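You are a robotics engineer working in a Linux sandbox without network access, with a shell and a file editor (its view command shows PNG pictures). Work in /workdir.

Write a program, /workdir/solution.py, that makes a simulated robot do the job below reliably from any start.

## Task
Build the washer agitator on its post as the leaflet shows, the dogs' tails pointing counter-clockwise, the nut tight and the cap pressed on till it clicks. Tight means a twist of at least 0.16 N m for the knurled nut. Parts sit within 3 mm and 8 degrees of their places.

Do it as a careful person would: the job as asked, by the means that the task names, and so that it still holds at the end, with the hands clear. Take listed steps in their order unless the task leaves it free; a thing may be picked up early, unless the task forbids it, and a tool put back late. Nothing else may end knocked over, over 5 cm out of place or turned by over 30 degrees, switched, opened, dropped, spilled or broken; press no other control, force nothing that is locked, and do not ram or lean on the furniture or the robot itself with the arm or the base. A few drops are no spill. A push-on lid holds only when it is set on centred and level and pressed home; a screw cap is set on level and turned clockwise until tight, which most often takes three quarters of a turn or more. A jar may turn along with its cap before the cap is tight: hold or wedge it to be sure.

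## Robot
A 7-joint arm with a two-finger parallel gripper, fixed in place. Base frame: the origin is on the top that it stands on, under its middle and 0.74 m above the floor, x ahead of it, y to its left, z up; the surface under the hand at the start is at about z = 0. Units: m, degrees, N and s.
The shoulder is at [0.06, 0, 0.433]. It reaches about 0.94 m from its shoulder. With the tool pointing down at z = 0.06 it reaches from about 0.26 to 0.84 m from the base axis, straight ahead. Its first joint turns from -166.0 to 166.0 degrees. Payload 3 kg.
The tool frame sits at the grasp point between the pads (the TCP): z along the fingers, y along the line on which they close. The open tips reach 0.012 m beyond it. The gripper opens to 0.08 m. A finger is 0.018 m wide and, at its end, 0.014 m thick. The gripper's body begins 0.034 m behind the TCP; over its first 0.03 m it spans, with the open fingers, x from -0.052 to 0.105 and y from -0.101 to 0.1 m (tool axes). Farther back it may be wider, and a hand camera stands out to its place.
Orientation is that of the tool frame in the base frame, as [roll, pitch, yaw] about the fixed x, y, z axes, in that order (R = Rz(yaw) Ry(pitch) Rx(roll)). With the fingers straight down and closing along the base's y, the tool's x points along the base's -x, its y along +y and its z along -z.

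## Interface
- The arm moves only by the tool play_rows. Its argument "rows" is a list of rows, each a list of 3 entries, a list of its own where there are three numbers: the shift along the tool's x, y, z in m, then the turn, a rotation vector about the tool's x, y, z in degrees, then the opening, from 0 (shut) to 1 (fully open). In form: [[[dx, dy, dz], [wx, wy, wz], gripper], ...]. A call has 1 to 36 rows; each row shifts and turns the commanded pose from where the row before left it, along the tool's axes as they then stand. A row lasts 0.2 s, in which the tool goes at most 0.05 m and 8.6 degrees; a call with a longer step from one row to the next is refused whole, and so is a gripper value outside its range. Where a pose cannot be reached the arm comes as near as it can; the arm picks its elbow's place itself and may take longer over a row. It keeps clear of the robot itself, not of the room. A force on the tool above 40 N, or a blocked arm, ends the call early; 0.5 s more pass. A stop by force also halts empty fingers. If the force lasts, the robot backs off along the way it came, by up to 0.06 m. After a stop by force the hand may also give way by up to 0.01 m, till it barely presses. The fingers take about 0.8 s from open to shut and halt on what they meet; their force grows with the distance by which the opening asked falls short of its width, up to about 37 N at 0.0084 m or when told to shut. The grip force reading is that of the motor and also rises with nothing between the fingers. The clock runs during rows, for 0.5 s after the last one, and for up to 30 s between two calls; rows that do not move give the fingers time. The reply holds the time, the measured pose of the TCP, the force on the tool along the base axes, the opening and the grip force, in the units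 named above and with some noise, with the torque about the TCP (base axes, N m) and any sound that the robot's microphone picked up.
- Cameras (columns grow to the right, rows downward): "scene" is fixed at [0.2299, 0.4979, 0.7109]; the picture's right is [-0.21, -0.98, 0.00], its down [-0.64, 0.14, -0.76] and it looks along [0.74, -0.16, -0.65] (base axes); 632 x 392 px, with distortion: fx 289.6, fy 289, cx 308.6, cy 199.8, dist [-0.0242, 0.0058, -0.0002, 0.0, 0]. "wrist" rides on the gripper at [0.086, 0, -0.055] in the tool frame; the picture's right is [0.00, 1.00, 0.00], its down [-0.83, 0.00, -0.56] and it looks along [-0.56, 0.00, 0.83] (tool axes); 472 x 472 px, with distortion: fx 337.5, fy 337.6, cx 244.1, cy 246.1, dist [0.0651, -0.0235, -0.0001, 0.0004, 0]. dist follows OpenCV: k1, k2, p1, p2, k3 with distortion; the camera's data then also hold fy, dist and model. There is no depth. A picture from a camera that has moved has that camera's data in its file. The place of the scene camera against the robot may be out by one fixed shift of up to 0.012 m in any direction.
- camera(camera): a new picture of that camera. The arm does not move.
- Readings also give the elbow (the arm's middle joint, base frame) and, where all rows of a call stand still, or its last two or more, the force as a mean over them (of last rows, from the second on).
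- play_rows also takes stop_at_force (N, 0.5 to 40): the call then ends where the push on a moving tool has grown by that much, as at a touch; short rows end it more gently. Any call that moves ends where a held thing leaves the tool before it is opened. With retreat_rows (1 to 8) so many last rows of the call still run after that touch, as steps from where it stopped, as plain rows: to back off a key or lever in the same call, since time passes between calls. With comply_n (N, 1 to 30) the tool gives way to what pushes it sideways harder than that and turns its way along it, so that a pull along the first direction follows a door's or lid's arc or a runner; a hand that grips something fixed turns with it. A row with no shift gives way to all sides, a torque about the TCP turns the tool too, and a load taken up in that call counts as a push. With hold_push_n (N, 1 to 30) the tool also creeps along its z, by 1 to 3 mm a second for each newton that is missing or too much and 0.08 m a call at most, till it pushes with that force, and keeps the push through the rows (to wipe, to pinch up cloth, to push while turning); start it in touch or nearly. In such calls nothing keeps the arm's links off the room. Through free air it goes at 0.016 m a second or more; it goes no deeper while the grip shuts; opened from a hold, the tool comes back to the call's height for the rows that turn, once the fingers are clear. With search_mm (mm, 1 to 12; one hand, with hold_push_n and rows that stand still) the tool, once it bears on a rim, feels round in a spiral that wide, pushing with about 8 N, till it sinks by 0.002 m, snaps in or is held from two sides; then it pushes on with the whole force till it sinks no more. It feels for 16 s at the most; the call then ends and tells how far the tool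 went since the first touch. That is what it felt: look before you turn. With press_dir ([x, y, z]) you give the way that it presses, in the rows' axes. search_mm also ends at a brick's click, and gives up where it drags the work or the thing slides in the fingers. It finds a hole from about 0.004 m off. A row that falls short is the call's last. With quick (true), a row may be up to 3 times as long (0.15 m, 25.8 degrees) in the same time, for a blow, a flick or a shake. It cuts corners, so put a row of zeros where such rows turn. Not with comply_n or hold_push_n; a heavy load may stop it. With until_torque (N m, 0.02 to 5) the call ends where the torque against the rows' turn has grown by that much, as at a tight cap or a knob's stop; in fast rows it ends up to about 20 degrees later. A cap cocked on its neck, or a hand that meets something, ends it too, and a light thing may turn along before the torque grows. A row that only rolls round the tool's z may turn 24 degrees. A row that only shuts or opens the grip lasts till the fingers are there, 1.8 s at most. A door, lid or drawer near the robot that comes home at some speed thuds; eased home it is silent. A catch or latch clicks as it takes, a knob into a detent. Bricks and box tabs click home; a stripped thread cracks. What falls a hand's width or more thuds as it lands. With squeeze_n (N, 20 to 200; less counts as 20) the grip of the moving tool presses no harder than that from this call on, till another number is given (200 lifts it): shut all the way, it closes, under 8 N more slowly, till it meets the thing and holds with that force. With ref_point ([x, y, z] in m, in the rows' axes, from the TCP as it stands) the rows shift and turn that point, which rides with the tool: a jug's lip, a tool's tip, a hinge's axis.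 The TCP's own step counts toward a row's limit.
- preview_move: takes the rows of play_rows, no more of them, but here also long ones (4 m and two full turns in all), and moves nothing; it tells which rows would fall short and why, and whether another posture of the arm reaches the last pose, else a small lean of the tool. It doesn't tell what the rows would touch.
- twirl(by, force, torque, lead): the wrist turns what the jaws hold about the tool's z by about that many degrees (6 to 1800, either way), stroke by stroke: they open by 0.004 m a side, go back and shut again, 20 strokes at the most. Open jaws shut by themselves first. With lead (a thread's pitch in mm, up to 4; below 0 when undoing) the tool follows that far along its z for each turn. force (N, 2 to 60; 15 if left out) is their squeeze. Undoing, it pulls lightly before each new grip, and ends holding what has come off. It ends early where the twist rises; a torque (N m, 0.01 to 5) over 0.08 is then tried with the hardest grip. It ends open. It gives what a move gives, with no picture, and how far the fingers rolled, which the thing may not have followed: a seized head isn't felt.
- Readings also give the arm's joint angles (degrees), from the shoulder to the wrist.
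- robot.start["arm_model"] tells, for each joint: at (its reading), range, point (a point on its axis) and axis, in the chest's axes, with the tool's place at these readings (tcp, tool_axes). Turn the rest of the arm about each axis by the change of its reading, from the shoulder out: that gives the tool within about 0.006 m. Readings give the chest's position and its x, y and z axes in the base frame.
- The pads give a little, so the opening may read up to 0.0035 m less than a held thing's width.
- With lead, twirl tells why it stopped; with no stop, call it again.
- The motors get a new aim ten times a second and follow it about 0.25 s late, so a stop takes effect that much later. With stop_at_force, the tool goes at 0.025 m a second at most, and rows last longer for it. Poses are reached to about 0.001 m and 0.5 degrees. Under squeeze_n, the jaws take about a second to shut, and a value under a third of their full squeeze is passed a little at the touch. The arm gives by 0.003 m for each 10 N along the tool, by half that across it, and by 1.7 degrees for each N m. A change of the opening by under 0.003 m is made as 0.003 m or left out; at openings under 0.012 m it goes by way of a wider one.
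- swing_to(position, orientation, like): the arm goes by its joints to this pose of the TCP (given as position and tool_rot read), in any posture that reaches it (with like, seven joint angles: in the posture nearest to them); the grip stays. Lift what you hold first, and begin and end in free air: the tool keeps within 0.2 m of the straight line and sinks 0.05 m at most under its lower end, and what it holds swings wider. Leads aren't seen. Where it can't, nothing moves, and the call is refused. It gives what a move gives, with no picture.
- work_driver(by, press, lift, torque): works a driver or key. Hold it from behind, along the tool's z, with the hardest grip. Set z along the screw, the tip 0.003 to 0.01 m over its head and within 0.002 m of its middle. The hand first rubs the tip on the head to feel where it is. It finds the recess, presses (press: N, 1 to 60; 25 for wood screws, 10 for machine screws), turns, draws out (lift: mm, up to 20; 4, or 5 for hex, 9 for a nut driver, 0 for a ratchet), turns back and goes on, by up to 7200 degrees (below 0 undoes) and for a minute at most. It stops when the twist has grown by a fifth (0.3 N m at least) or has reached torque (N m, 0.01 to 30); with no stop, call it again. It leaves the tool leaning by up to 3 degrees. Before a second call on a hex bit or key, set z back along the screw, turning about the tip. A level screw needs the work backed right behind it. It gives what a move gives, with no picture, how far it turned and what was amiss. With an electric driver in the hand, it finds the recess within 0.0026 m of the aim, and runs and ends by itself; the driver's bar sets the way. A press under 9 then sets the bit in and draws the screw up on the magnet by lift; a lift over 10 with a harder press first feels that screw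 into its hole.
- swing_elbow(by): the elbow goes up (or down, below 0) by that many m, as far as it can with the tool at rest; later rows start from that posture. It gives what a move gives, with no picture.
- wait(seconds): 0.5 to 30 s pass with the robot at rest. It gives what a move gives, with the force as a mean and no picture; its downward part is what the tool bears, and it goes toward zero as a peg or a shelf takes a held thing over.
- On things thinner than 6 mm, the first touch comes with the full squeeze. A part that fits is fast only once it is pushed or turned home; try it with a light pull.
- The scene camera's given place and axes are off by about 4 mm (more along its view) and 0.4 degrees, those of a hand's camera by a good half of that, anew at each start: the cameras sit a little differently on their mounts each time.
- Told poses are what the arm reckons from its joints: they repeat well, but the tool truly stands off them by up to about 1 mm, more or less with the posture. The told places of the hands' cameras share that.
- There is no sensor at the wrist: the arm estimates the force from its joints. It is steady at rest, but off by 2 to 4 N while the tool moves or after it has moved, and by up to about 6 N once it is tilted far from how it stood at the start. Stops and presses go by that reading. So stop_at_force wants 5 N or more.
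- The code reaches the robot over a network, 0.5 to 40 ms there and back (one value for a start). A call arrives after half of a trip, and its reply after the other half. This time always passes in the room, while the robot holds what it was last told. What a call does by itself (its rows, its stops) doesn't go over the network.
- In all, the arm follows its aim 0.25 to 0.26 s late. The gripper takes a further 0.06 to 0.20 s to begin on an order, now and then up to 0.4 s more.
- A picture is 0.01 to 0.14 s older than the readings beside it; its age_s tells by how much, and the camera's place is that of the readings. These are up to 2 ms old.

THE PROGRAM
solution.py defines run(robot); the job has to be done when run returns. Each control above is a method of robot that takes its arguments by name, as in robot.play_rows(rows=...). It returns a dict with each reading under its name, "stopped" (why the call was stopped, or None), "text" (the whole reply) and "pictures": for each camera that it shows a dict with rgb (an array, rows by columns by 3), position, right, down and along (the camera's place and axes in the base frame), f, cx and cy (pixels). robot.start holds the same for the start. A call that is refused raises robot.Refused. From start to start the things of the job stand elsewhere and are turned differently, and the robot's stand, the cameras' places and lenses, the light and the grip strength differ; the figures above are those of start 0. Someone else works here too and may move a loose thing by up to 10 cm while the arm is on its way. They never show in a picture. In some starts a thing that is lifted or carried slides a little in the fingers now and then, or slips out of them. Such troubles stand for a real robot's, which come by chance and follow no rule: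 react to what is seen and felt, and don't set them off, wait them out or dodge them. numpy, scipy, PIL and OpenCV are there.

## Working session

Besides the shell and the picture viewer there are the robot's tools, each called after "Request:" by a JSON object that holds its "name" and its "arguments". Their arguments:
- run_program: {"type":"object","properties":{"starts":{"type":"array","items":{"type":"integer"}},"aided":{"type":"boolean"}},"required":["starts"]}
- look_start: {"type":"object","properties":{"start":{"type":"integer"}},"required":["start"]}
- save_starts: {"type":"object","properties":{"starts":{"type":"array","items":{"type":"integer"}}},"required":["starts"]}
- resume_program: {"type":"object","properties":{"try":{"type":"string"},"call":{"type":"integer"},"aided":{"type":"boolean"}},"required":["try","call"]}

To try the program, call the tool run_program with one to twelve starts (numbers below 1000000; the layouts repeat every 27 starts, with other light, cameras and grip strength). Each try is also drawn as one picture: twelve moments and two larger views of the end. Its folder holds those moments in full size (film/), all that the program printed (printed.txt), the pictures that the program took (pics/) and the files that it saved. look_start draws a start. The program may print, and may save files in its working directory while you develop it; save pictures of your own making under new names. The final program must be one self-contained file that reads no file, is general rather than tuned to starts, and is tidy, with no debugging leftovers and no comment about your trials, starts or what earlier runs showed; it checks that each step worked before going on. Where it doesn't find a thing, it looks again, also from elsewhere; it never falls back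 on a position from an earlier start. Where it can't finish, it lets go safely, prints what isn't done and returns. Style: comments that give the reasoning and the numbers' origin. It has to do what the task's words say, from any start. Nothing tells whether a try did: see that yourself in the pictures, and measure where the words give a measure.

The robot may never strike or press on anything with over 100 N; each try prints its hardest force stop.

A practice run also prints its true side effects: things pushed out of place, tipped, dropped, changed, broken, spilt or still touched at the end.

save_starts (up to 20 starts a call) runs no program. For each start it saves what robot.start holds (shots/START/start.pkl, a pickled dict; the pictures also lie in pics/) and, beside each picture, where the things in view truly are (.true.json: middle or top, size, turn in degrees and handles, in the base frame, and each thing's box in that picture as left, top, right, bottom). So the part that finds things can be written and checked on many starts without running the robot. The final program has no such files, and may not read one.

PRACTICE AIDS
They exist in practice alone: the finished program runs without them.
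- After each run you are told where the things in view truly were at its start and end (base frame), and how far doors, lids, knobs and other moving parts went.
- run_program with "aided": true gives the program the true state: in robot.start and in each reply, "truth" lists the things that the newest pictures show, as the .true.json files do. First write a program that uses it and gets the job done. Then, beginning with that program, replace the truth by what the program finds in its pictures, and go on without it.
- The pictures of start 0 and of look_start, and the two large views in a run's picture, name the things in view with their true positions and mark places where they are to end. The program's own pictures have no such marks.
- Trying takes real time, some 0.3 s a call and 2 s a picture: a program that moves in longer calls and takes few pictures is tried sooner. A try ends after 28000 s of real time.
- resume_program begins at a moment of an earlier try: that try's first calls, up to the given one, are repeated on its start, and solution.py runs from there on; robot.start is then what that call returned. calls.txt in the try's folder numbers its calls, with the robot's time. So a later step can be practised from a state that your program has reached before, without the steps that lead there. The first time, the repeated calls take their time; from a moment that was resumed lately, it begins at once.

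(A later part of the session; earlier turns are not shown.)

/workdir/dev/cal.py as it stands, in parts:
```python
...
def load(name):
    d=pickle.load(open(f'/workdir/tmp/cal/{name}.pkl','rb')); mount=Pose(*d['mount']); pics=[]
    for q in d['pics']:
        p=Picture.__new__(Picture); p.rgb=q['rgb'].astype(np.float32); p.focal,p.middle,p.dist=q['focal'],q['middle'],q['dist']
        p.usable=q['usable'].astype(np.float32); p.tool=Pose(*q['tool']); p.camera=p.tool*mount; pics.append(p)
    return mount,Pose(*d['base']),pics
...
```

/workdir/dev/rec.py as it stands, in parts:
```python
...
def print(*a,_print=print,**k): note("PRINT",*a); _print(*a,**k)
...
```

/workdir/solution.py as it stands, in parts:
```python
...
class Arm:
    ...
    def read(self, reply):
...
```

View /workdir/runs/054_start309/film.png

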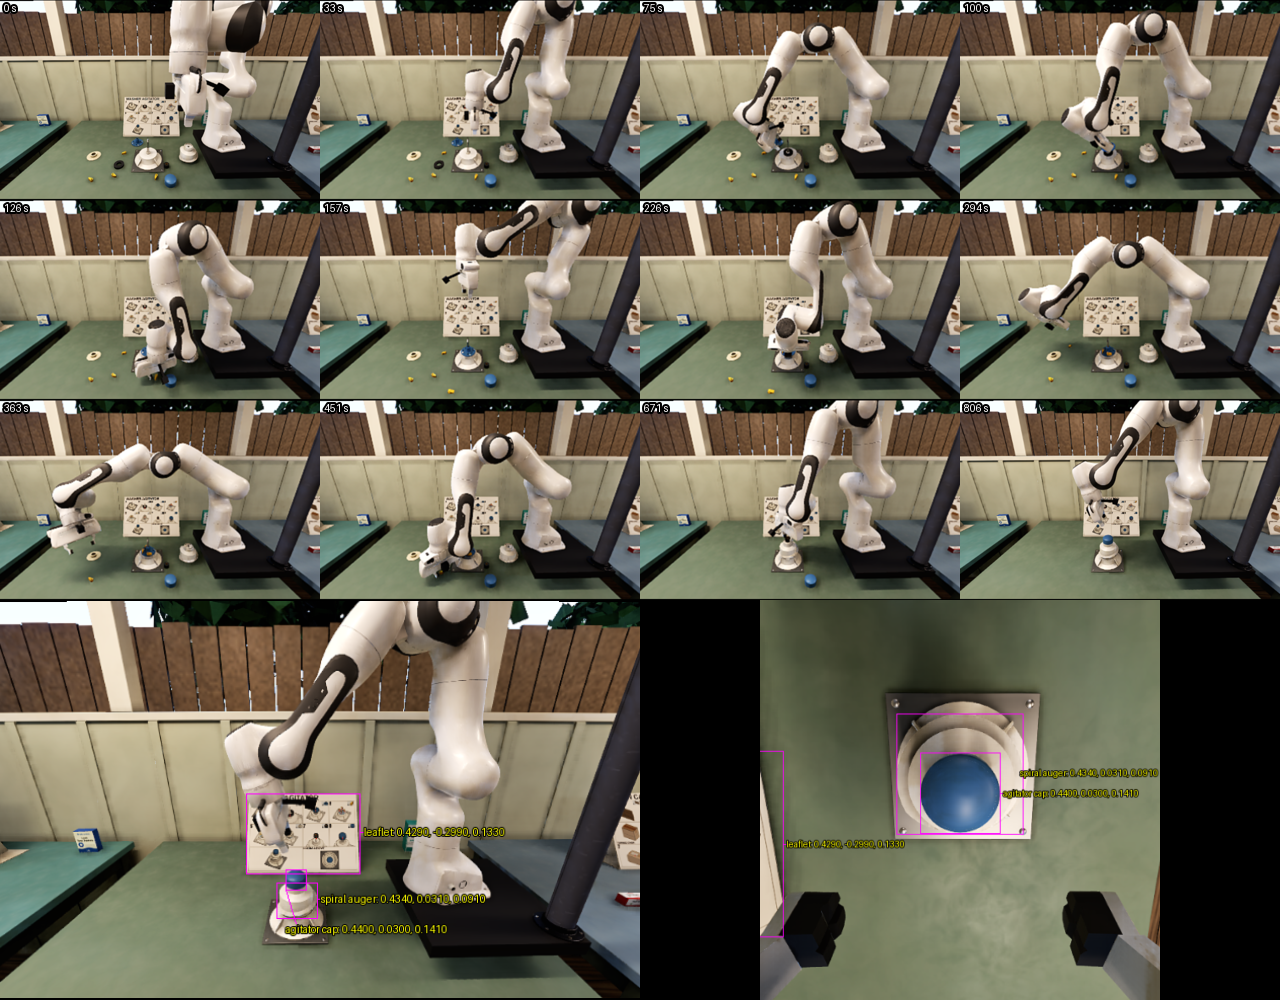

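```bash
cd /workdir/dev; cat > fin.py <<'EOF'
# stage pictures of unaided tries: the last look down on the dogs, and the look after the nut
import sys,glob,json,cv2,numpy as np,os
rows=[[],[]]
for d in sorted(sum((glob.glob(f'/workdir/runs/{p}*') for p in sys.argv[1:]),[])):
    J=[(f,json.load(open(f))) for f in sorted(glob.glob(d+'/pics/*_wrist.json'))]
    calls=[l.split() for l in open(d+'/calls.txt') if l[0].isdigit()]
    cams=[int(c[0]) for c in calls if c[-1]=='camera']; tw=max(int(c[0]) for c in calls if c[-1]=='twirl')
    top=[(f,j) for f,j in J if j['along'][2]<-0.995 and abs(j['position'][2]-0.26)<0.003]
    last=J[-1][1]; t=(0.14-last['position'][2])/last['along'][2]; post=np.array(last['position'])+t*np.array(last['along'])
    top=[(f,j) for f,j in top if np.hypot(*(np.array(j['position'])-post)[:2])<0.04]
    f,j=top[-1]; im=cv2.imread(f[:-4]+'png'); a=cv2.resize(cv2.getRectSubPix(im,(170,170),(j['cx'],j['cy'])),(250,250),interpolation=cv2.INTER_CUBIC)
    cv2.putText(a,d[-3:],(4,20),0,0.7,(255,0,255),2); rows[0].append(a)
    f,j=J[1+min(i for i,c in enumerate(cams) if c>tw)]; im=cv2.imread(f[:-4]+'png')
    rows[1].append(cv2.resize(cv2.getRectSubPix(im,(250,250),(j['cx'],j['cy'])),(250,250)))
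ims=[]
for r in rows: r+=[0*r[0]]*(-len(r)%6); ims+=[np.hstack(r[i:i+6]) for i in range(0,len(r),6)]
cv2.imwrite('/workdir/tmp/fin.png',np.vstack(ims))
EOF
python3 fin.py 054
python3 - <<'EOF'
# nut twist at rest and the cap's click, from the recorded sweeps of the same logic
import glob,pickle,numpy as np
out=[]
for d in sorted(glob.glob('/workdir/runs/05[23]_*')):
    L=pickle.load(open(d+'/log.pkl','rb')); k=max(i for i,l in enumerate(L) if l[0]=='twirl'); T=[]
    for n,kw,r in L[k+1:]:
        if n!='play_rows' or r['grasp_force']<10: break
        T.append(r['ft_torque'][2])
    heard=' '.join(r.get('heard','') for n,kw,r in L if not isinstance(r,str))
    after=' '.join(r.get('heard','') for n,kw,r in L[k:] if not isinstance(r,str))
    out.append((abs(T[-1]-T[0]),'snap' in after or 'click' in after,'crack' in heard))
o=np.array(out); print(len(o),'twist',o[:,0].min().round(2),o[:,0].max().round(2),'clicked',o[:,1].sum(),'cracks',o[:,2].sum())
EOF
```

```text
24 twist 0.29 0.55 clicked 24.0 cracks 0.0Traceback (most recent call last):
  File "/workdir/dev/fin.py", line 11, in <module>
    f,j=top[-1]; im=cv2.imread(f[:-4]+'png'); a=cv2.resize(cv2.getRectSubPix(im,(170,170),(j['cx'],j['cy'])),(250,250),interpolation=cv2.INTER_CUBIC)
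        ~~~^^^^
IndexError: list index out of range
```

View /workdir/tmp/fin.png

```text
The path /workdir/tmp/fin.png does not exist. Please provide a valid path.
```

```bash
cd /workdir/dev; cut -c1-400 ../runs/054_start309/pics/100_wrist.json | tr -d ' \n' | cut -c1-400; echo; sed -i "s/-0.26)<0.003/-0.26)<0.012/; s/\[:2\])<0.04\]/[:2])<0.06]/" fin.py; python3 fin.py 054
```

```text
cut: ../runs/054_start309/pics/100_wrist.json: No such file or directory
```

View /workdir/tmp/fin.png

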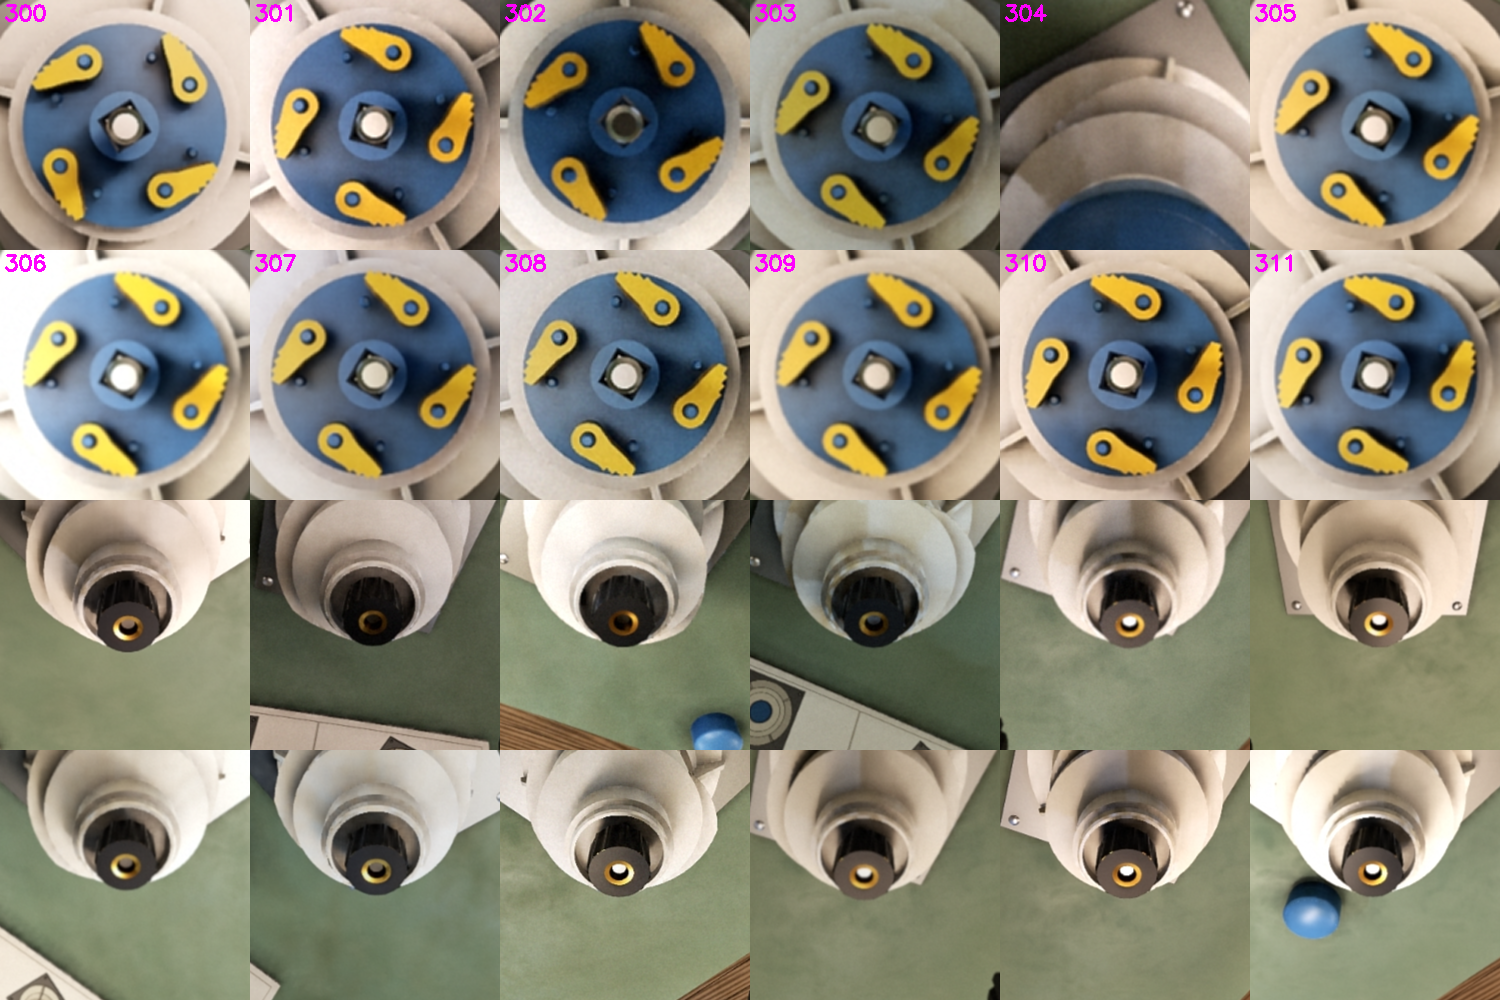

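Request:
{"name": "run_program", "arguments": {"starts": [312,313,314,315,316,317,318,319,320,321,322,323]}}

```text
start 312: the program ran to its end; ended at 589 s after 314 calls; force stops 0; side effects: none; picture: runs/055_start312/film.png
truly, at the start (base frame, m): bearing ring middle [0.843, 0.18, 0.005], turned 137.0 degrees; ratchet cam middle [0.593, -0.012, 0.017], turned -87.0 degrees; ratchet dog middle [0.667, 0.347, 0.006], turned 111.0 degrees; ratchet dog middle [0.456, 0.25, 0.006], turned 16.0 degrees; ratchet dog middle [0.684, 0.069, 0.006], turned 50.0 degrees; ratchet dog middle [0.609, 0.297, 0.006], turned 45.0 degrees; dog keeper middle [0.461, -0.028, 0.008], turned 131.0 degrees; spiral auger middle [0.26, 0.074, 0.041], turned -112.0 degrees; knurled nut middle [0.501, 0.311, 0.01], turned -93.0 degrees; agitator cap middle [0.271, 0.222, 0.016], turned -154.0 degrees
truly, at the end (base frame, m): spiral auger middle [0.443, 0.136, 0.091], turned -112.0 degrees; agitator cap middle [0.441, 0.13, 0.141], turned 176.0 degrees; leaflet middle [0.561, -0.197, 0.133], turned -179.0 degrees
Fitting the ratchet dog: the ratchet dog is not where it was.
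The agitator is built.

start 313: the program ran to its end; ended at 650 s after 348 calls; force stops 0; side effects: none; picture: runs/055_start313/film.png
truly, at the start (base frame, m): bearing ring middle [0.598, -0.007, 0.005], turned -37.0 degrees; ratchet cam middle [0.558, -0.114, 0.017], turned 163.0 degrees; ratchet dog middle [0.628, 0.151, 0.006], turned -42.0 degrees; ratchet dog middle [0.715, -0.004, 0.006], turned 55.0 degrees; ratchet dog middle [0.384, -0.092, 0.006], turned -12.0 degrees; ratchet dog middle [0.563, 0.177, 0.006], turned 110.0 degrees; dog keeper middle [0.855, -0.012, 0.008], turned 132.0 degrees; spiral auger middle [0.259, 0.045, 0.041], turned 177.0 degrees; knurled nut middle [0.307, 0.18, 0.01], turned -150.0 degrees; agitator cap middle [0.431, 0.204, 0.016], turned 108.0 degrees; leaflet middle [0.434, -0.307, 0.133], turned -175.0 degrees
truly, at the end (base frame, m): spiral auger middle [0.446, 0.029, 0.091], turned 162.0 degrees; agitator cap middle [0.44, 0.031, 0.141], turned 78.0 degrees; leaflet middle [0.434, -0.307, 0.133], turned -175.0 degrees
Fitting the ratchet dog: the ratchet dog has slid in the fingers.
The agitator is built.

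start 314: the program ran to its end; ended at 631 s after 295 calls; force stops 0; side effects: none; picture: runs/055_start314/film.png
truly, at the start (base frame, m): bearing ring middle [0.533, 0.312, 0.005], turned 107.0 degrees; ratchet cam middle [0.461, -0.013, 0.017], turned -110.0 degrees; ratchet dog middle [0.694, 0.193, 0.006], turned -7.0 degrees; ratchet dog middle [0.835, 0.187, 0.006], turned 168.0 degrees; ratchet dog middle [0.615, 0.014, 0.006], turned -85.0 degrees; ratchet dog middle [0.616, 0.346, 0.006], turned -106.0 degrees; dog keeper middle [0.81, 0.017, 0.008], turned -126.0 degrees; spiral auger middle [0.271, 0.097, 0.041], turned -159.0 degrees; knurled nut middle [0.344, 0.213, 0.01], turned -84.0 degrees; agitator cap middle [0.306, 0.311, 0.016], turned -154.0 degrees; leaflet middle [0.505, -0.211, 0.133], turned -171.0 degrees
truly, at the end (base frame, m): spiral auger middle [0.496, 0.131, 0.091], turned -174.0 degrees; agitator cap middle [0.491, 0.13, 0.141], turned -169.0 degrees; leaflet middle [0.505, -0.211, 0.133], turned -171.0 degrees
The agitator is built.

start 315: the program ran to its end; ended at 569 s after 308 calls; force stops 0; side effects: none; picture: runs/055_start315/film.png
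truly, at the start (base frame, m): bearing ring middle [0.382, 0.18, 0.005], turned -116.0 degrees; ratchet cam middle [0.852, 0.064, 0.017], turned -16.0 degrees; ratchet dog middle [0.774, -0.078, 0.006], turned -76.0 degrees; ratchet dog middle [0.599, 0.213, 0.006], turned 180.0 degrees; ratchet dog middle [0.496, 0.183, 0.006], turned -135.0 degrees; ratchet dog middle [0.816, 0.194, 0.006], turned -80.0 degrees; dog keeper middle [0.495, -0.124, 0.008], turned 9.0 degrees; spiral auger middle [0.31, -0.11, 0.041], turned 149.0 degrees; knurled nut middle [0.644, 0.185, 0.01], turned -91.0 degrees; agitator cap middle [0.264, 0.059, 0.016], turned 28.0 degrees; leaflet middle [0.578, -0.316, 0.133], turned 177.0 degrees
truly, at the end (base frame, m): spiral auger middle [0.496, 0.03, 0.091], turned 179.0 degrees; agitator cap middle [0.49, 0.03, 0.141], turned 12.0 degrees; leaflet middle [0.578, -0.316, 0.133], turned 177.0 degrees
The agitator is built.

start 316: the program ran to its end; ended at 635 s after 336 calls; force stops 0; side effects: none; picture: runs/055_start316/film.png
truly, at the start (base frame, m): bearing ring middle [0.619, 0.265, 0.005], turned 176.0 degrees; ratchet cam middle [0.689, 0.113, 0.017], turned 2.0 degrees; ratchet dog middle [0.789, 0.337, 0.006], turned 11.0 degrees; ratchet dog middle [0.703, 0.211, 0.006], turned -34.0 degrees; ratchet dog middle [0.491, -0.026, 0.006], turned 145.0 degrees; ratchet dog middle [0.852, 0.146, 0.006], turned -20.0 degrees; dog keeper middle [0.627, -0.018, 0.008], turned 54.0 degrees; spiral auger middle [0.315, 0.161, 0.041], turned -87.0 degrees; knurled nut middle [0.479, 0.268, 0.01], turned -58.0 degrees; agitator cap middle [0.416, -0.011, 0.016], turned -99.0 degrees
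truly, at the end (base frame, m): spiral auger middle [0.492, 0.135, 0.091], turned -104.0 degrees; agitator cap middle [0.49, 0.129, 0.141], turned -99.0 degrees; leaflet middle [0.438, -0.22, 0.133], turned 174.0 degrees
The agitator is built.

start 317: the program ran to its end; ended at 628 s after 338 calls; force stops 0; side effects: none; picture: runs/055_start317/film.png
truly, at the start (base frame, m): bearing ring middle [0.719, 0.097, 0.005], turned 111.0 degrees; ratchet cam middle [0.65, -0.123, 0.017], turned 44.0 degrees; ratchet dog middle [0.595, 0.227, 0.006], turned -117.0 degrees; ratchet dog middle [0.651, -0.001, 0.006], turned 70.0 degrees; ratchet dog middle [0.488, 0.154, 0.006], turned 136.0 degrees; ratchet dog middle [0.87, 0.194, 0.006], turned 134.0 degrees; dog keeper middle [0.834, -0.082, 0.008], turned -68.0 degrees; spiral auger middle [0.349, 0.148, 0.041], turned 33.0 degrees; knurled nut middle [0.58, 0.155, 0.01], turned -8.0 degrees; agitator cap middle [0.47, 0.228, 0.016], turned 88.0 degrees
truly, at the end (base frame, m): spiral auger middle [0.535, 0.03, 0.091], turned 0.0 degrees; agitator cap middle [0.541, 0.03, 0.141], turned 88.0 degrees; leaflet middle [0.501, -0.32, 0.133], turned -173.0 degrees
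Fitting the ratchet dog: the ratchet dog is not where it was.
The agitator is built.

start 318: the program ran to its end; ended at 635 s after 352 calls; force stops 0; side effects: none; picture: runs/055_start318/film.png
truly, at the start (base frame, m): bearing ring middle [0.698, 0.228, 0.005], turned -153.0 degrees; ratchet cam middle [0.243, 0.143, 0.017], turned -124.0 degrees; ratchet dog middle [0.729, -0.002, 0.006], turned -130.0 degrees; ratchet dog middle [0.51, 0.212, 0.006], turned 4.0 degrees; ratchet dog middle [0.625, 0.26, 0.006], turned -62.0 degrees; ratchet dog middle [0.716, -0.063, 0.006], turned -41.0 degrees; dog keeper middle [0.635, 0.103, 0.008], turned -167.0 degrees; spiral auger middle [0.283, -0.046, 0.041], turned 72.0 degrees; knurled nut middle [0.434, 0.285, 0.01], turned -3.0 degrees; agitator cap middle [0.361, 0.233, 0.016], turned -46.0 degrees; leaflet middle [0.42, -0.258, 0.133], turned 178.0 degrees
truly, at the end (base frame, m): spiral auger middle [0.442, 0.074, 0.091], turned 102.0 degrees; agitator cap middle [0.441, 0.08, 0.141], turned -92.0 degrees; leaflet middle [0.42, -0.258, 0.133], turned 178.0 degrees
Fitting the ratchet dog: a move was cut short (the held thing left the tool; the commanded pose is now the measured one).
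The agitator is built.

start 319: the program ran to its end; ended at 544 s after 297 calls; force stops 0; side effects: none; picture: runs/055_start319/film.png
truly, at the start (base frame, m): bearing ring middle [0.697, 0.353, 0.005], turned 118.0 degrees; ratchet cam middle [0.597, 0.274, 0.017], turned -26.0 degrees; ratchet dog middle [0.56, 0.448, 0.006], turned -20.0 degrees; ratchet dog middle [0.508, 0.434, 0.006], turned -128.0 degrees; ratchet dog middle [0.542, 0.582, 0.006], turned -94.0 degrees; ratchet dog middle [0.629, 0.384, 0.006], turned -52.0 degrees; dog keeper middle [0.387, 0.445, 0.008], turned 176.0 degrees; spiral auger middle [0.318, 0.163, 0.041], turned -99.0 degrees; knurled nut middle [0.338, 0.337, 0.01], turned 74.0 degrees; agitator cap middle [0.214, 0.312, 0.016], turned -135.0 degrees
truly, at the end (base frame, m): spiral auger middle [0.433, 0.267, 0.091], turned -99.0 degrees; agitator cap middle [0.432, 0.261, 0.141], turned -135.0 degrees; leaflet middle [0.739, 0.122, 0.133], turned -143.0 degrees
The agitator is built.

start 320: the program ran to its end; ended at 656 s after 354 calls; force stops 0; side effects: none; picture: runs/055_start320/film.png
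truly, at the start (base frame, m): bearing ring middle [0.478, 0.448, 0.005], turned 105.0 degrees; ratchet cam middle [0.485, 0.703, 0.017], turned 135.0 degrees; ratchet dog middle [0.243, 0.659, 0.006], turned 97.0 degrees; ratchet dog middle [0.426, 0.377, 0.006], turned 170.0 degrees; ratchet dog middle [0.519, 0.612, 0.006], turned 118.0 degrees; ratchet dog middle [0.431, 0.555, 0.006], turned -11.0 degrees; dog keeper middle [0.635, 0.505, 0.008], turned 134.0 degrees; spiral auger middle [0.197, 0.266, 0.041], turned 44.0 degrees; knurled nut middle [0.095, 0.457, 0.01], turned 31.0 degrees; agitator cap middle [0.162, 0.567, 0.016], turned -101.0 degrees
truly, at the end (base frame, m): spiral auger middle [0.286, 0.471, 0.091], turned 44.0 degrees; agitator cap middle [0.29, 0.475, 0.141], turned -102.0 degrees; leaflet middle [0.434, 0.163, 0.133], turned -138.0 degrees
Fitting the bearing ring: a move was cut short (the held thing left the tool; the commanded pose is now the measured one).
Fitting the ratchet dog: the ratchet dog is not where it was.
The agitator is built.

start 321: the program ran to its end; ended at 548 s after 297 calls; force stops 0; side effects: none; picture: runs/055_start321/film.png
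truly, at the start (base frame, m): bearing ring middle [0.566, 0.269, 0.005], turned 37.0 degrees; ratchet cam middle [0.687, -0.021, 0.017], turned 86.0 degrees; ratchet dog middle [0.474, 0.128, 0.006], turned 91.0 degrees; ratchet dog middle [0.722, -0.104, 0.006], turned 49.0 degrees; ratchet dog middle [0.587, 0.171, 0.006], turned -7.0 degrees; ratchet dog middle [0.799, -0.08, 0.006], turned 173.0 degrees; dog keeper middle [0.883, 0.162, 0.008], turned 4.0 degrees; spiral auger middle [0.268, -0.05, 0.041], turned -8.0 degrees; knurled nut middle [0.381, -0.126, 0.01], turned -128.0 degrees; agitator cap middle [0.344, 0.17, 0.016], turned -33.0 degrees
truly, at the end (base frame, m): spiral auger middle [0.485, 0.029, 0.091], turned 7.0 degrees; agitator cap middle [0.49, 0.03, 0.141], turned -62.0 degrees; leaflet middle [0.535, -0.281, 0.133], turned -176.0 degrees
The agitator is built.

start 322: the program ran to its end; ended at 566 s after 301 calls; force stops 0; side effects: none; picture: runs/055_start322/film.png
truly, at the start (base frame, m): bearing ring middle [0.755, 0.094, 0.005], turned -109.0 degrees; ratchet cam middle [0.536, 0.257, 0.017], turned -46.0 degrees; ratchet dog middle [0.442, 0.256, 0.006], turned -113.0 degrees; ratchet dog middle [0.622, 0.18, 0.006], turned 93.0 degrees; ratchet dog middle [0.649, 0.218, 0.006], turned 79.0 degrees; ratchet dog middle [0.592, -0.039, 0.006], turned -102.0 degrees; dog keeper middle [0.86, 0.107, 0.008], turned 91.0 degrees; spiral auger middle [0.354, -0.037, 0.041], turned 152.0 degrees; knurled nut middle [0.27, 0.095, 0.01], turned -43.0 degrees; agitator cap middle [0.358, 0.24, 0.016], turned 104.0 degrees
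truly, at the end (base frame, m): spiral auger middle [0.495, 0.079, 0.091], turned 167.0 degrees; agitator cap middle [0.49, 0.08, 0.141], turned 105.0 degrees; leaflet middle [0.529, -0.274, 0.133], turned 172.0 degrees
The agitator is built.

start 323: the program ran to its end; ended at 632 s after 350 calls; force stops 0; side effects: none; picture: runs/055_start323/film.png
truly, at the start (base frame, m): bearing ring middle [0.691, 0.133, 0.005], turned -87.0 degrees; ratchet cam middle [0.52, 0.335, 0.017], turned -29.0 degrees; ratchet dog middle [0.829, 0.244, 0.006], turned 77.0 degrees; ratchet dog middle [0.641, 0.328, 0.006], turned 114.0 degrees; ratchet dog middle [0.607, 0.286, 0.006], turned 113.0 degrees; ratchet dog middle [0.802, 0.294, 0.006], turned 125.0 degrees; dog keeper middle [0.58, -0.041, 0.008], turned -141.0 degrees; spiral auger middle [0.347, 0.029, 0.041], turned 39.0 degrees; knurled nut middle [0.427, 0.256, 0.01], turned -72.0 degrees; agitator cap middle [0.349, 0.188, 0.016], turned 95.0 degrees; leaflet middle [0.64, -0.215, 0.133], turned -179.0 degrees
truly, at the end (base frame, m): spiral auger middle [0.537, 0.126, 0.091], turned 54.0 degrees; agitator cap middle [0.541, 0.13, 0.141], turned 80.0 degrees; leaflet middle [0.64, -0.215, 0.133], turned -179.0 degrees
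Fitting the bearing ring: the bearing ring is not where it was.
The agitator is built.
```

Request:
{"name": "run_program", "arguments": {"starts": [324,325,326]}}

```text
start 324: the program ran to its end; ended at 552 s after 303 calls; force stops 0; side effects: none; picture: runs/056_start324/film.png
truly, at the start (base frame, m): bearing ring middle [0.416, 0.257, 0.005], turned -115.0 degrees; ratchet cam middle [0.765, 0.195, 0.017], turned -174.0 degrees; ratchet dog middle [0.671, 0.251, 0.006], turned -178.0 degrees; ratchet dog middle [0.853, 0.09, 0.006], turned -122.0 degrees; ratchet dog middle [0.64, -0.045, 0.006], turned -23.0 degrees; ratchet dog middle [0.749, 0.001, 0.006], turned -150.0 degrees; dog keeper middle [0.704, 0.087, 0.008], turned 168.0 degrees; spiral auger middle [0.498, -0.009, 0.041], turned -81.0 degrees; knurled nut middle [0.403, 0.127, 0.01], turned 107.0 degrees; agitator cap middle [0.583, 0.281, 0.016], turned -100.0 degrees
truly, at the end (base frame, m): spiral auger middle [0.536, 0.134, 0.091], turned -51.0 degrees; agitator cap middle [0.539, 0.13, 0.141], turned -130.0 degrees; leaflet middle [0.562, -0.231, 0.133], turned -178.0 degrees
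The agitator is built.

start 325: the program ran to its end; ended at 676 s after 362 calls; force stops 0; side effects: none; picture: runs/056_start325/film.png
truly, at the start (base frame, m): bearing ring middle [0.779, 0.159, 0.005], turned 9.0 degrees; ratchet cam middle [0.505, 0.199, 0.017], turned -9.0 degrees; ratchet dog middle [0.887, 0.116, 0.006], turned 137.0 degrees; ratchet dog middle [0.728, 0.096, 0.006], turned -177.0 degrees; ratchet dog middle [0.831, 0.047, 0.006], turned 39.0 degrees; ratchet dog middle [0.725, -0.052, 0.006], turned -120.0 degrees; dog keeper middle [0.597, -0.145, 0.008], turned 66.0 degrees; spiral auger middle [0.378, 0.007, 0.041], turned -111.0 degrees; knurled nut middle [0.696, 0.0, 0.01], turned 126.0 degrees; agitator cap middle [0.38, 0.219, 0.016], turned -161.0 degrees; leaflet middle [0.565, -0.328, 0.133], turned -178.0 degrees
truly, at the end (base frame, m): spiral auger middle [0.543, 0.035, 0.091], turned -114.0 degrees; agitator cap middle [0.541, 0.03, 0.141], turned 154.0 degrees; leaflet middle [0.565, -0.328, 0.133], turned -178.0 degrees
Fitting the ratchet dog: the ratchet dog is not where it was.
The agitator is built.

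start 326: the program ran to its end; ended at 643 s after 345 calls; force stops 0; side effects: none; picture: runs/056_start326/film.png
truly, at the start (base frame, m): bearing ring middle [0.703, 0.193, 0.005], turned -116.0 degrees; ratchet cam middle [0.379, 0.115, 0.017], turned 87.0 degrees; ratchet dog middle [0.312, 0.204, 0.006], turned 0.0 degrees; ratchet dog middle [0.219, 0.26, 0.006], turned -136.0 degrees; ratchet dog middle [0.514, -0.007, 0.006], turned -149.0 degrees; ratchet dog middle [0.431, 0.012, 0.006], turned -72.0 degrees; dog keeper middle [0.409, 0.385, 0.008], turned 126.0 degrees; spiral auger middle [0.639, 0.306, 0.041], turned -152.0 degrees; knurled nut middle [0.581, 0.454, 0.01], turned -136.0 degrees; agitator cap middle [0.822, 0.373, 0.016], turned 143.0 degrees
truly, at the end (base frame, m): spiral auger middle [0.489, 0.239, 0.091], turned -92.0 degrees; agitator cap middle [0.489, 0.234, 0.141], turned -80.0 degrees; leaflet middle [0.212, 0.459, 0.133], turned 43.0 degrees
The agitator is built.
```

```bash
cd /workdir; ls -la solution.py; md5sum solution.py; cat dev/fin.py; ls | head -100
```

```text
-rw-r--r-- 1 agent agent 100409 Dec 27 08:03 solution.py
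3eaf203dd87e83ade218a02f235a51b8  solution.py
# stage pictures of unaided tries: the last look down on the dogs, and the look after the nut
import sys,glob,json,cv2,numpy as np,os
rows=[[],[]]
for d in sorted(sum((glob.glob(f'/workdir/runs/{p}*') for p in sys.argv[1:]),[])):
    J=[(f,json.load(open(f))) for f in sorted(glob.glob(d+'/pics/*_wrist.json'))]
    calls=[l.split() for l in open(d+'/calls.txt') if l[0].isdigit()]
    cams=[int(c[0]) for c in calls if c[-1]=='camera']; tw=max(int(c[0]) for c in calls if c[-1]=='twirl')
    top=[(f,j) for f,j in J if j['along'][2]<-0.995 and abs(j['position'][2]-0.26)<0.012]
    last=J[-1][1]; t=(0.14-last['position'][2])/last['along'][2]; post=np.array(last['position'])+t*np.array(last['along'])
    top=[(f,j) for f,j in top if np.hypot(*(np.array(j['position'])-post)[:2])<0.06]
    f,j=top[-1]; im=cv2.imread(f[:-4]+'png'); a=cv2.resize(cv2.getRectSubPix(im,(170,170),(j['cx'],j['cy'])),(250,250),interpolation=cv2.INTER_CUBIC)
    cv2.putText(a,d[-3:],(4,20),0,0.7,(255,0,255),2); rows[0].append(a)
    f,j=J[1+min(i for i,c in enumerate(cams) if c>tw)]; im=cv2.imread(f[:-4]+'png')
    rows[1].append(cv2.resize(cv2.getRectSubPix(im,(250,250),(j['cx'],j['cy'])),(250,250)))
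ims=[]
for r in rows: r+=[0*r[0]]*(-len(r)%6); ims+=[np.hstack(r[i:i+6]) for i in range(0,len(r),6)]
cv2.imwrite('/workdir/tmp/fin.png',np.vstack(ims))
__pycache__
dev
pics
runs
shots
solution.py
src
start0
tmp
```

```bash
cd /workdir; ls runs | tail -30; d=runs/054_start304; ls $d; cat $d/printed.txt; grep -n -E "camera|twirl" $d/calls.txt | head -100; ls $d/pics | wc -l
```

```text
053_start175
053_start176
053_start177
054_start300
054_start301
054_start302
054_start303
054_start304
054_start305
054_start306
054_start307
054_start308
054_start309
054_start310
054_start311
055_start312
055_start313
055_start314
055_start315
055_start316
055_start317
055_start318
055_start319
055_start320
055_start321
055_start322
055_start323
056_start324
056_start325
056_start326
calls.txt
film
film.png
pics
printed.txt
solution.py
Fitting the dog keeper: the dog keeper is not where it was.
Fitting the cap: a move was cut short (the held thing left the tool; the commanded pose is now the measured one).
The agitator is built.
3:3 5.2 s camera
5:5 7.3 s camera
7:7 9.5 s camera
9:9 11.6 s camera
11:11 13.8 s camera
13:13 15.9 s camera
15:15 27.9 s camera
17:17 30.0 s camera
19:19 32.4 s camera
23:23 36.3 s camera
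25:25 45.9 s camera
28:28 48.9 s camera
30:30 53.1 s camera
33:33 56.6 s camera
38:38 62.2 s camera
41:41 68.5 s camera
45:45 71.7 s camera
49:49 75.7 s camera
51:51 77.1 s camera
54:54 80.3 s camera
56:56 84.2 s camera
59:59 87.3 s camera
64:64 92.9 s camera
67:67 98.2 s camera
70:70 102.0 s camera
74:74 106.2 s camera
76:76 108.1 s camera
78:78 111.3 s camera
81:81 117.9 s camera
83:83 121.9 s camera
86:86 125.0 s camera
90:90 129.2 s camera
93:93 134.9 s camera
96:96 138.1 s camera
101:101 143.7 s camera
105:105 147.5 s camera
107:107 150.8 s camera
110:110 155.2 s camera
112:112 159.1 s camera
115:115 162.2 s camera
119:119 167.4 s camera
122:122 172.9 s camera
125:125 176.2 s camera
130:130 181.5 s camera
132:132 183.8 s camera
134:134 186.7 s camera
137:137 193.8 s camera
139:139 198.0 s camera
142:142 201.8 s camera
145:145 207.4 s camera
148:148 212.9 s camera
151:151 216.1 s camera
156:156 221.9 s camera
158:158 224.8 s camera
160:160 228.7 s camera
163:163 238.2 s camera
165:165 242.4 s camera
168:168 245.5 s camera
178:178 261.6 s camera
180:180 264.5 s camera
183:183 271.7 s camera
185:185 275.9 s camera
188:188 279.2 s camera
192:192 289.2 s camera
195:195 294.9 s camera
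198:198 298.1 s camera
203:203 306.6 s camera
205:205 309.9 s camera
208:208 312.4 s camera
213:213 319.3 s camera
215:215 324.6 s camera
218:218 331.1 s camera
220:220 333.2 s camera
222:222 335.3 s camera
224:224 337.5 s camera
226:226 339.6 s camera
228:228 341.8 s camera
230:230 348.7 s camera
233:233 351.4 s camera
235:235 355.4 s camera
238:238 358.4 s camera
243:243 364.6 s camera
246:246 369.4 s camera
249:249 372.6 s camera
253:253 376.8 s camera
255:255 379.1 s camera
258:258 382.1 s camera
260:260 386.0 s camera
263:263 389.4 s camera
268:268 394.4 s camera
271:271 400.2 s camera
275:275 404.0 s camera
279:279 408.0 s camera
281:281 409.7 s camera
283:283 411.8 s camera
286:286 414.9 s camera
288:288 419.0 s camera
291:291 422.1 s camera
296:296 429.2 s camera
299:299 432.3 s camera
250
```

```bash
cd /workdir/dev; python3 - <<'E'
import re
s=open('fin.py').read()
s=s.replace("top=[(f,j) for f,j in J if j['along']","n0=sum(c<min(int(c[0]) for c in calls if c[-1]=='twirl') for c in cams)\n    top=[(f,j) for f,j in J[:n0+1] if j['along']")
open('fin.py','w').write(s)
E
python3 fin.py 054_start304 055 056; python3 -c "
import cv2; print(cv2.imread('/workdir/tmp/fin.png').shape)"; cmp /workdir/solution.py /workdir/runs/056_start326/solution.py && cmp /workdir/solution.py /workdir/runs/054_start300/solution.py && echo same
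```

```text
(1500, 1500, 3)
same
```

View /workdir/tmp/fin.png

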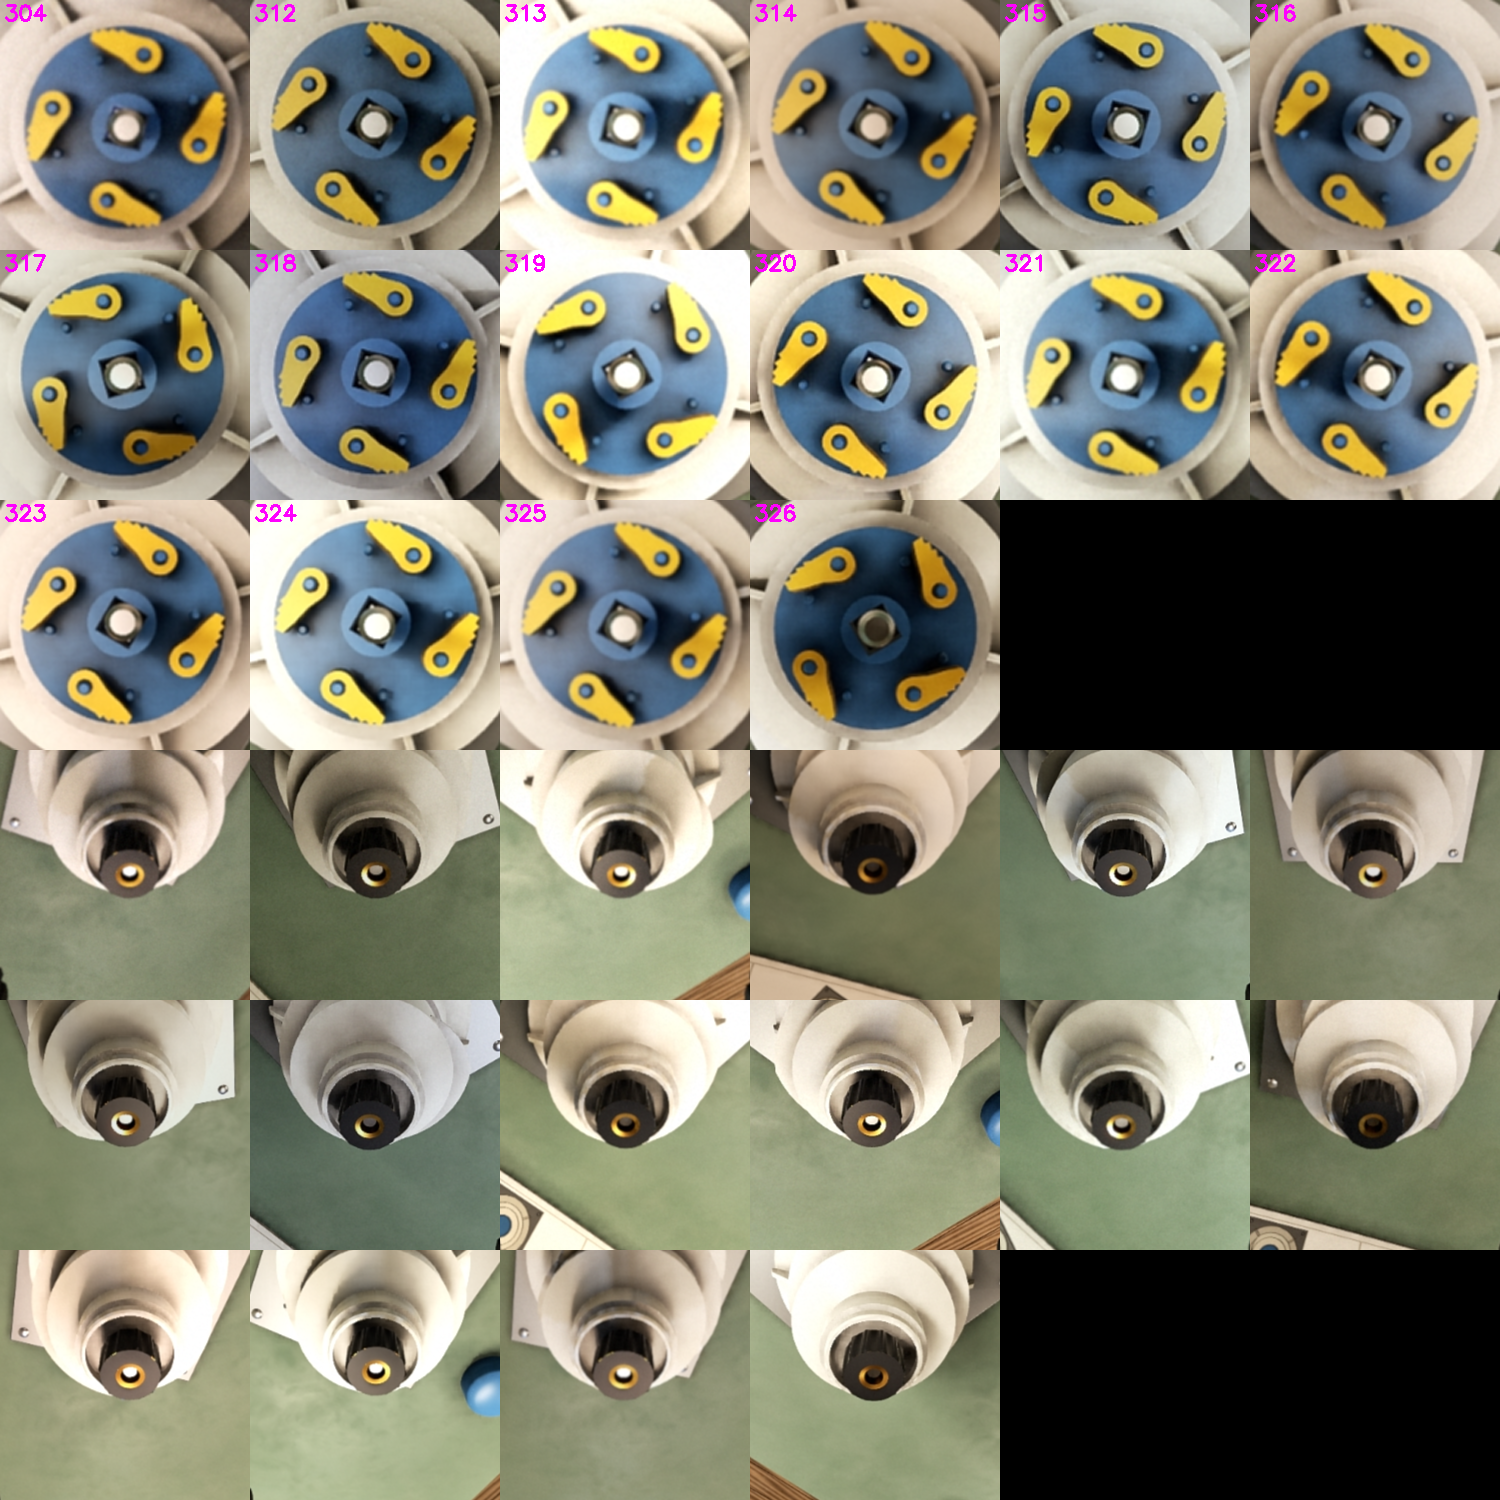

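```bash
cd /workdir; grep -n -i -E "tight|click" solution.py | head -40; grep -n -E "open\(|truth|pickle|imread|imwrite|json" solution.py | head; grep -c "The agitator is built" runs/05[456]*/printed.txt | grep -c ":1"; grep -h "left the tool" runs/05[456]*/printed.txt | wc -l
```

```text
1675:        else:  # whether the nut is tight or the cap has clicked doesn't show in a picture
1858:        return self.is_down(seat) and ("snap" in self.arm.sounds or "click" in self.arm.sounds)
1867:            if stopped and self.nut_is_tight():
1869:        raise Trouble("the nut does not get tight")
1871:    def nut_is_tight(self):
1876:        slack, tight = arm.reply["ft_torque"][2], False
1878:            if not tight:
1880:                tight = abs(arm.reply["ft_torque"][2] - slack) > NUT_TWIST
1882:        return tight
27
6
```

```bash
cd /workdir; grep -n "NUT_TWIST" solution.py; sed -n 1835,1886p solution.py; for d in runs/05[456]*; do grep -v "is built" $d/printed.txt | sed "s|^|${d##*start}: |"; done
```

```text
1610:NUT_TWIST = 0.28  # N m; 0.16 is asked for, and the arm's reading of it may be off by 0.1
1865:            stopped = arm.call("twirl", by=1800, force=20, torque=NUT_TWIST, lead=NUT_PITCH)
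1880:                tight = abs(arm.reply["ft_torque"][2] - slack) > NUT_TWIST
                correction = seat * Pose.upright([0, -0.8 * beside, 0], -off.yaw) * seat.inverse()
                self.arm.play([correction * self.arm.aim] * 3)

    def is_down(self, seat):
        """Whatever a part can catch on lies 6 mm or more over its seat, and beside its pin a dog is 9 mm off."""
        foot = self.hand.foot.p
        return foot[2] < seat.p[2] + 0.0025 and level_distance(foot, seat.p) < 0.0045

    def slide_on(self, seat, attempt):
        """A retry turns the part by half of the play of the cam's square bore."""
        self.hand.lower(seat * Pose.upright([0, 0, 0], (0, 2.5, -2.5)[attempt] * DEG))
        if not self.is_down(seat):
            self.feel_in()
        self.hand.measure()
        return self.is_down(seat)

    def press_on(self, seat, attempt):
        """The cap snaps over its last millimetre with about 10 N. The arm gives by 9 mm under 30 N."""
        hand = self.hand
        if not self.slide_on(seat, attempt):
            return False
        hand.lower(hand.foot, beyond=0.011, force=30 if attempt else 20, step=0.001)
        hand.measure()
        return self.is_down(seat) and ("snap" in self.arm.sounds or "click" in self.arm.sounds)

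    def screw_on(self, seat, attempt):
        arm = self.arm
        if not self.slide_on(seat.raised(NUT_TRAVEL), attempt):
            return False
        for _ in range(6):  # a call gives two to three of the six turns
            stopped = arm.call("twirl", by=1800, force=20, torque=NUT_TWIST, lead=NUT_PITCH)
            arm.aim, arm.asked_opening = arm.pose, arm.opening
            if stopped and self.nut_is_tight():
                return True
        raise Trouble("the nut does not get tight")

    def nut_is_tight(self):
        """The twist is read at rest, where the reading is steady. The arm gives by 1.7 degrees for each
        N m and the pads by more, so a step of 0.8 degrees adds about 0.15 N m to a nut that holds."""
        arm = self.arm
        arm.set_opening(0.0)
        slack, tight = arm.reply["ft_torque"][2], False
        for _ in range(8):
            if not tight:
                arm.play([arm.aim * Pose.upright([0, 0, 0], 0.8 * DEG)] * 3)
                tight = abs(arm.reply["ft_torque"][2] - slack) > NUT_TWIST
        arm.set_opening(NUT.width + 0.012)
        return tight


def run(robot):
    Job(robot).run()
301: Fitting the ratchet cam: the ratchet cam is not where it was.
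302: Fitting the bearing ring: the bearing ring is not where it was.
304: Fitting the dog keeper: the dog keeper is not where it was.
304: Fitting the cap: a move was cut short (the held thing left the tool; the commanded pose is now the measured one).
305: Fitting the bearing ring: the bearing ring is not where it was.
308: Fitting the ratchet cam: a move was cut short (stopped in row 7: the held thing left the tool; the commanded pose is now the measured one).
309: Fitting the ratchet dog: the ratchet dog has slipped out of the fingers.
309: Fitting the ratchet dog: a move was cut short (the held thing left the tool; the commanded pose is now the measured one).
309: Fitting the ratchet dog: a move was cut short (the held thing left the tool; the commanded pose is now the measured one).
310: Fitting the ratchet cam: the ratchet cam is not where it was.
312: Fitting the ratchet dog: the ratchet dog is not where it was.
313: Fitting the ratchet dog: the ratchet dog has slid in the fingers.
317: Fitting the ratchet dog: the ratchet dog is not where it was.
318: Fitting the ratchet dog: a move was cut short (the held thing left the tool; the commanded pose is now the measured one).
320: Fitting the bearing ring: a move was cut short (the held thing left the tool; the commanded pose is now the measured one).
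320: Fitting the ratchet dog: the ratchet dog is not where it was.
323: Fitting the bearing ring: the bearing ring is not where it was.
325: Fitting the ratchet dog: the ratchet dog is not where it was.
```

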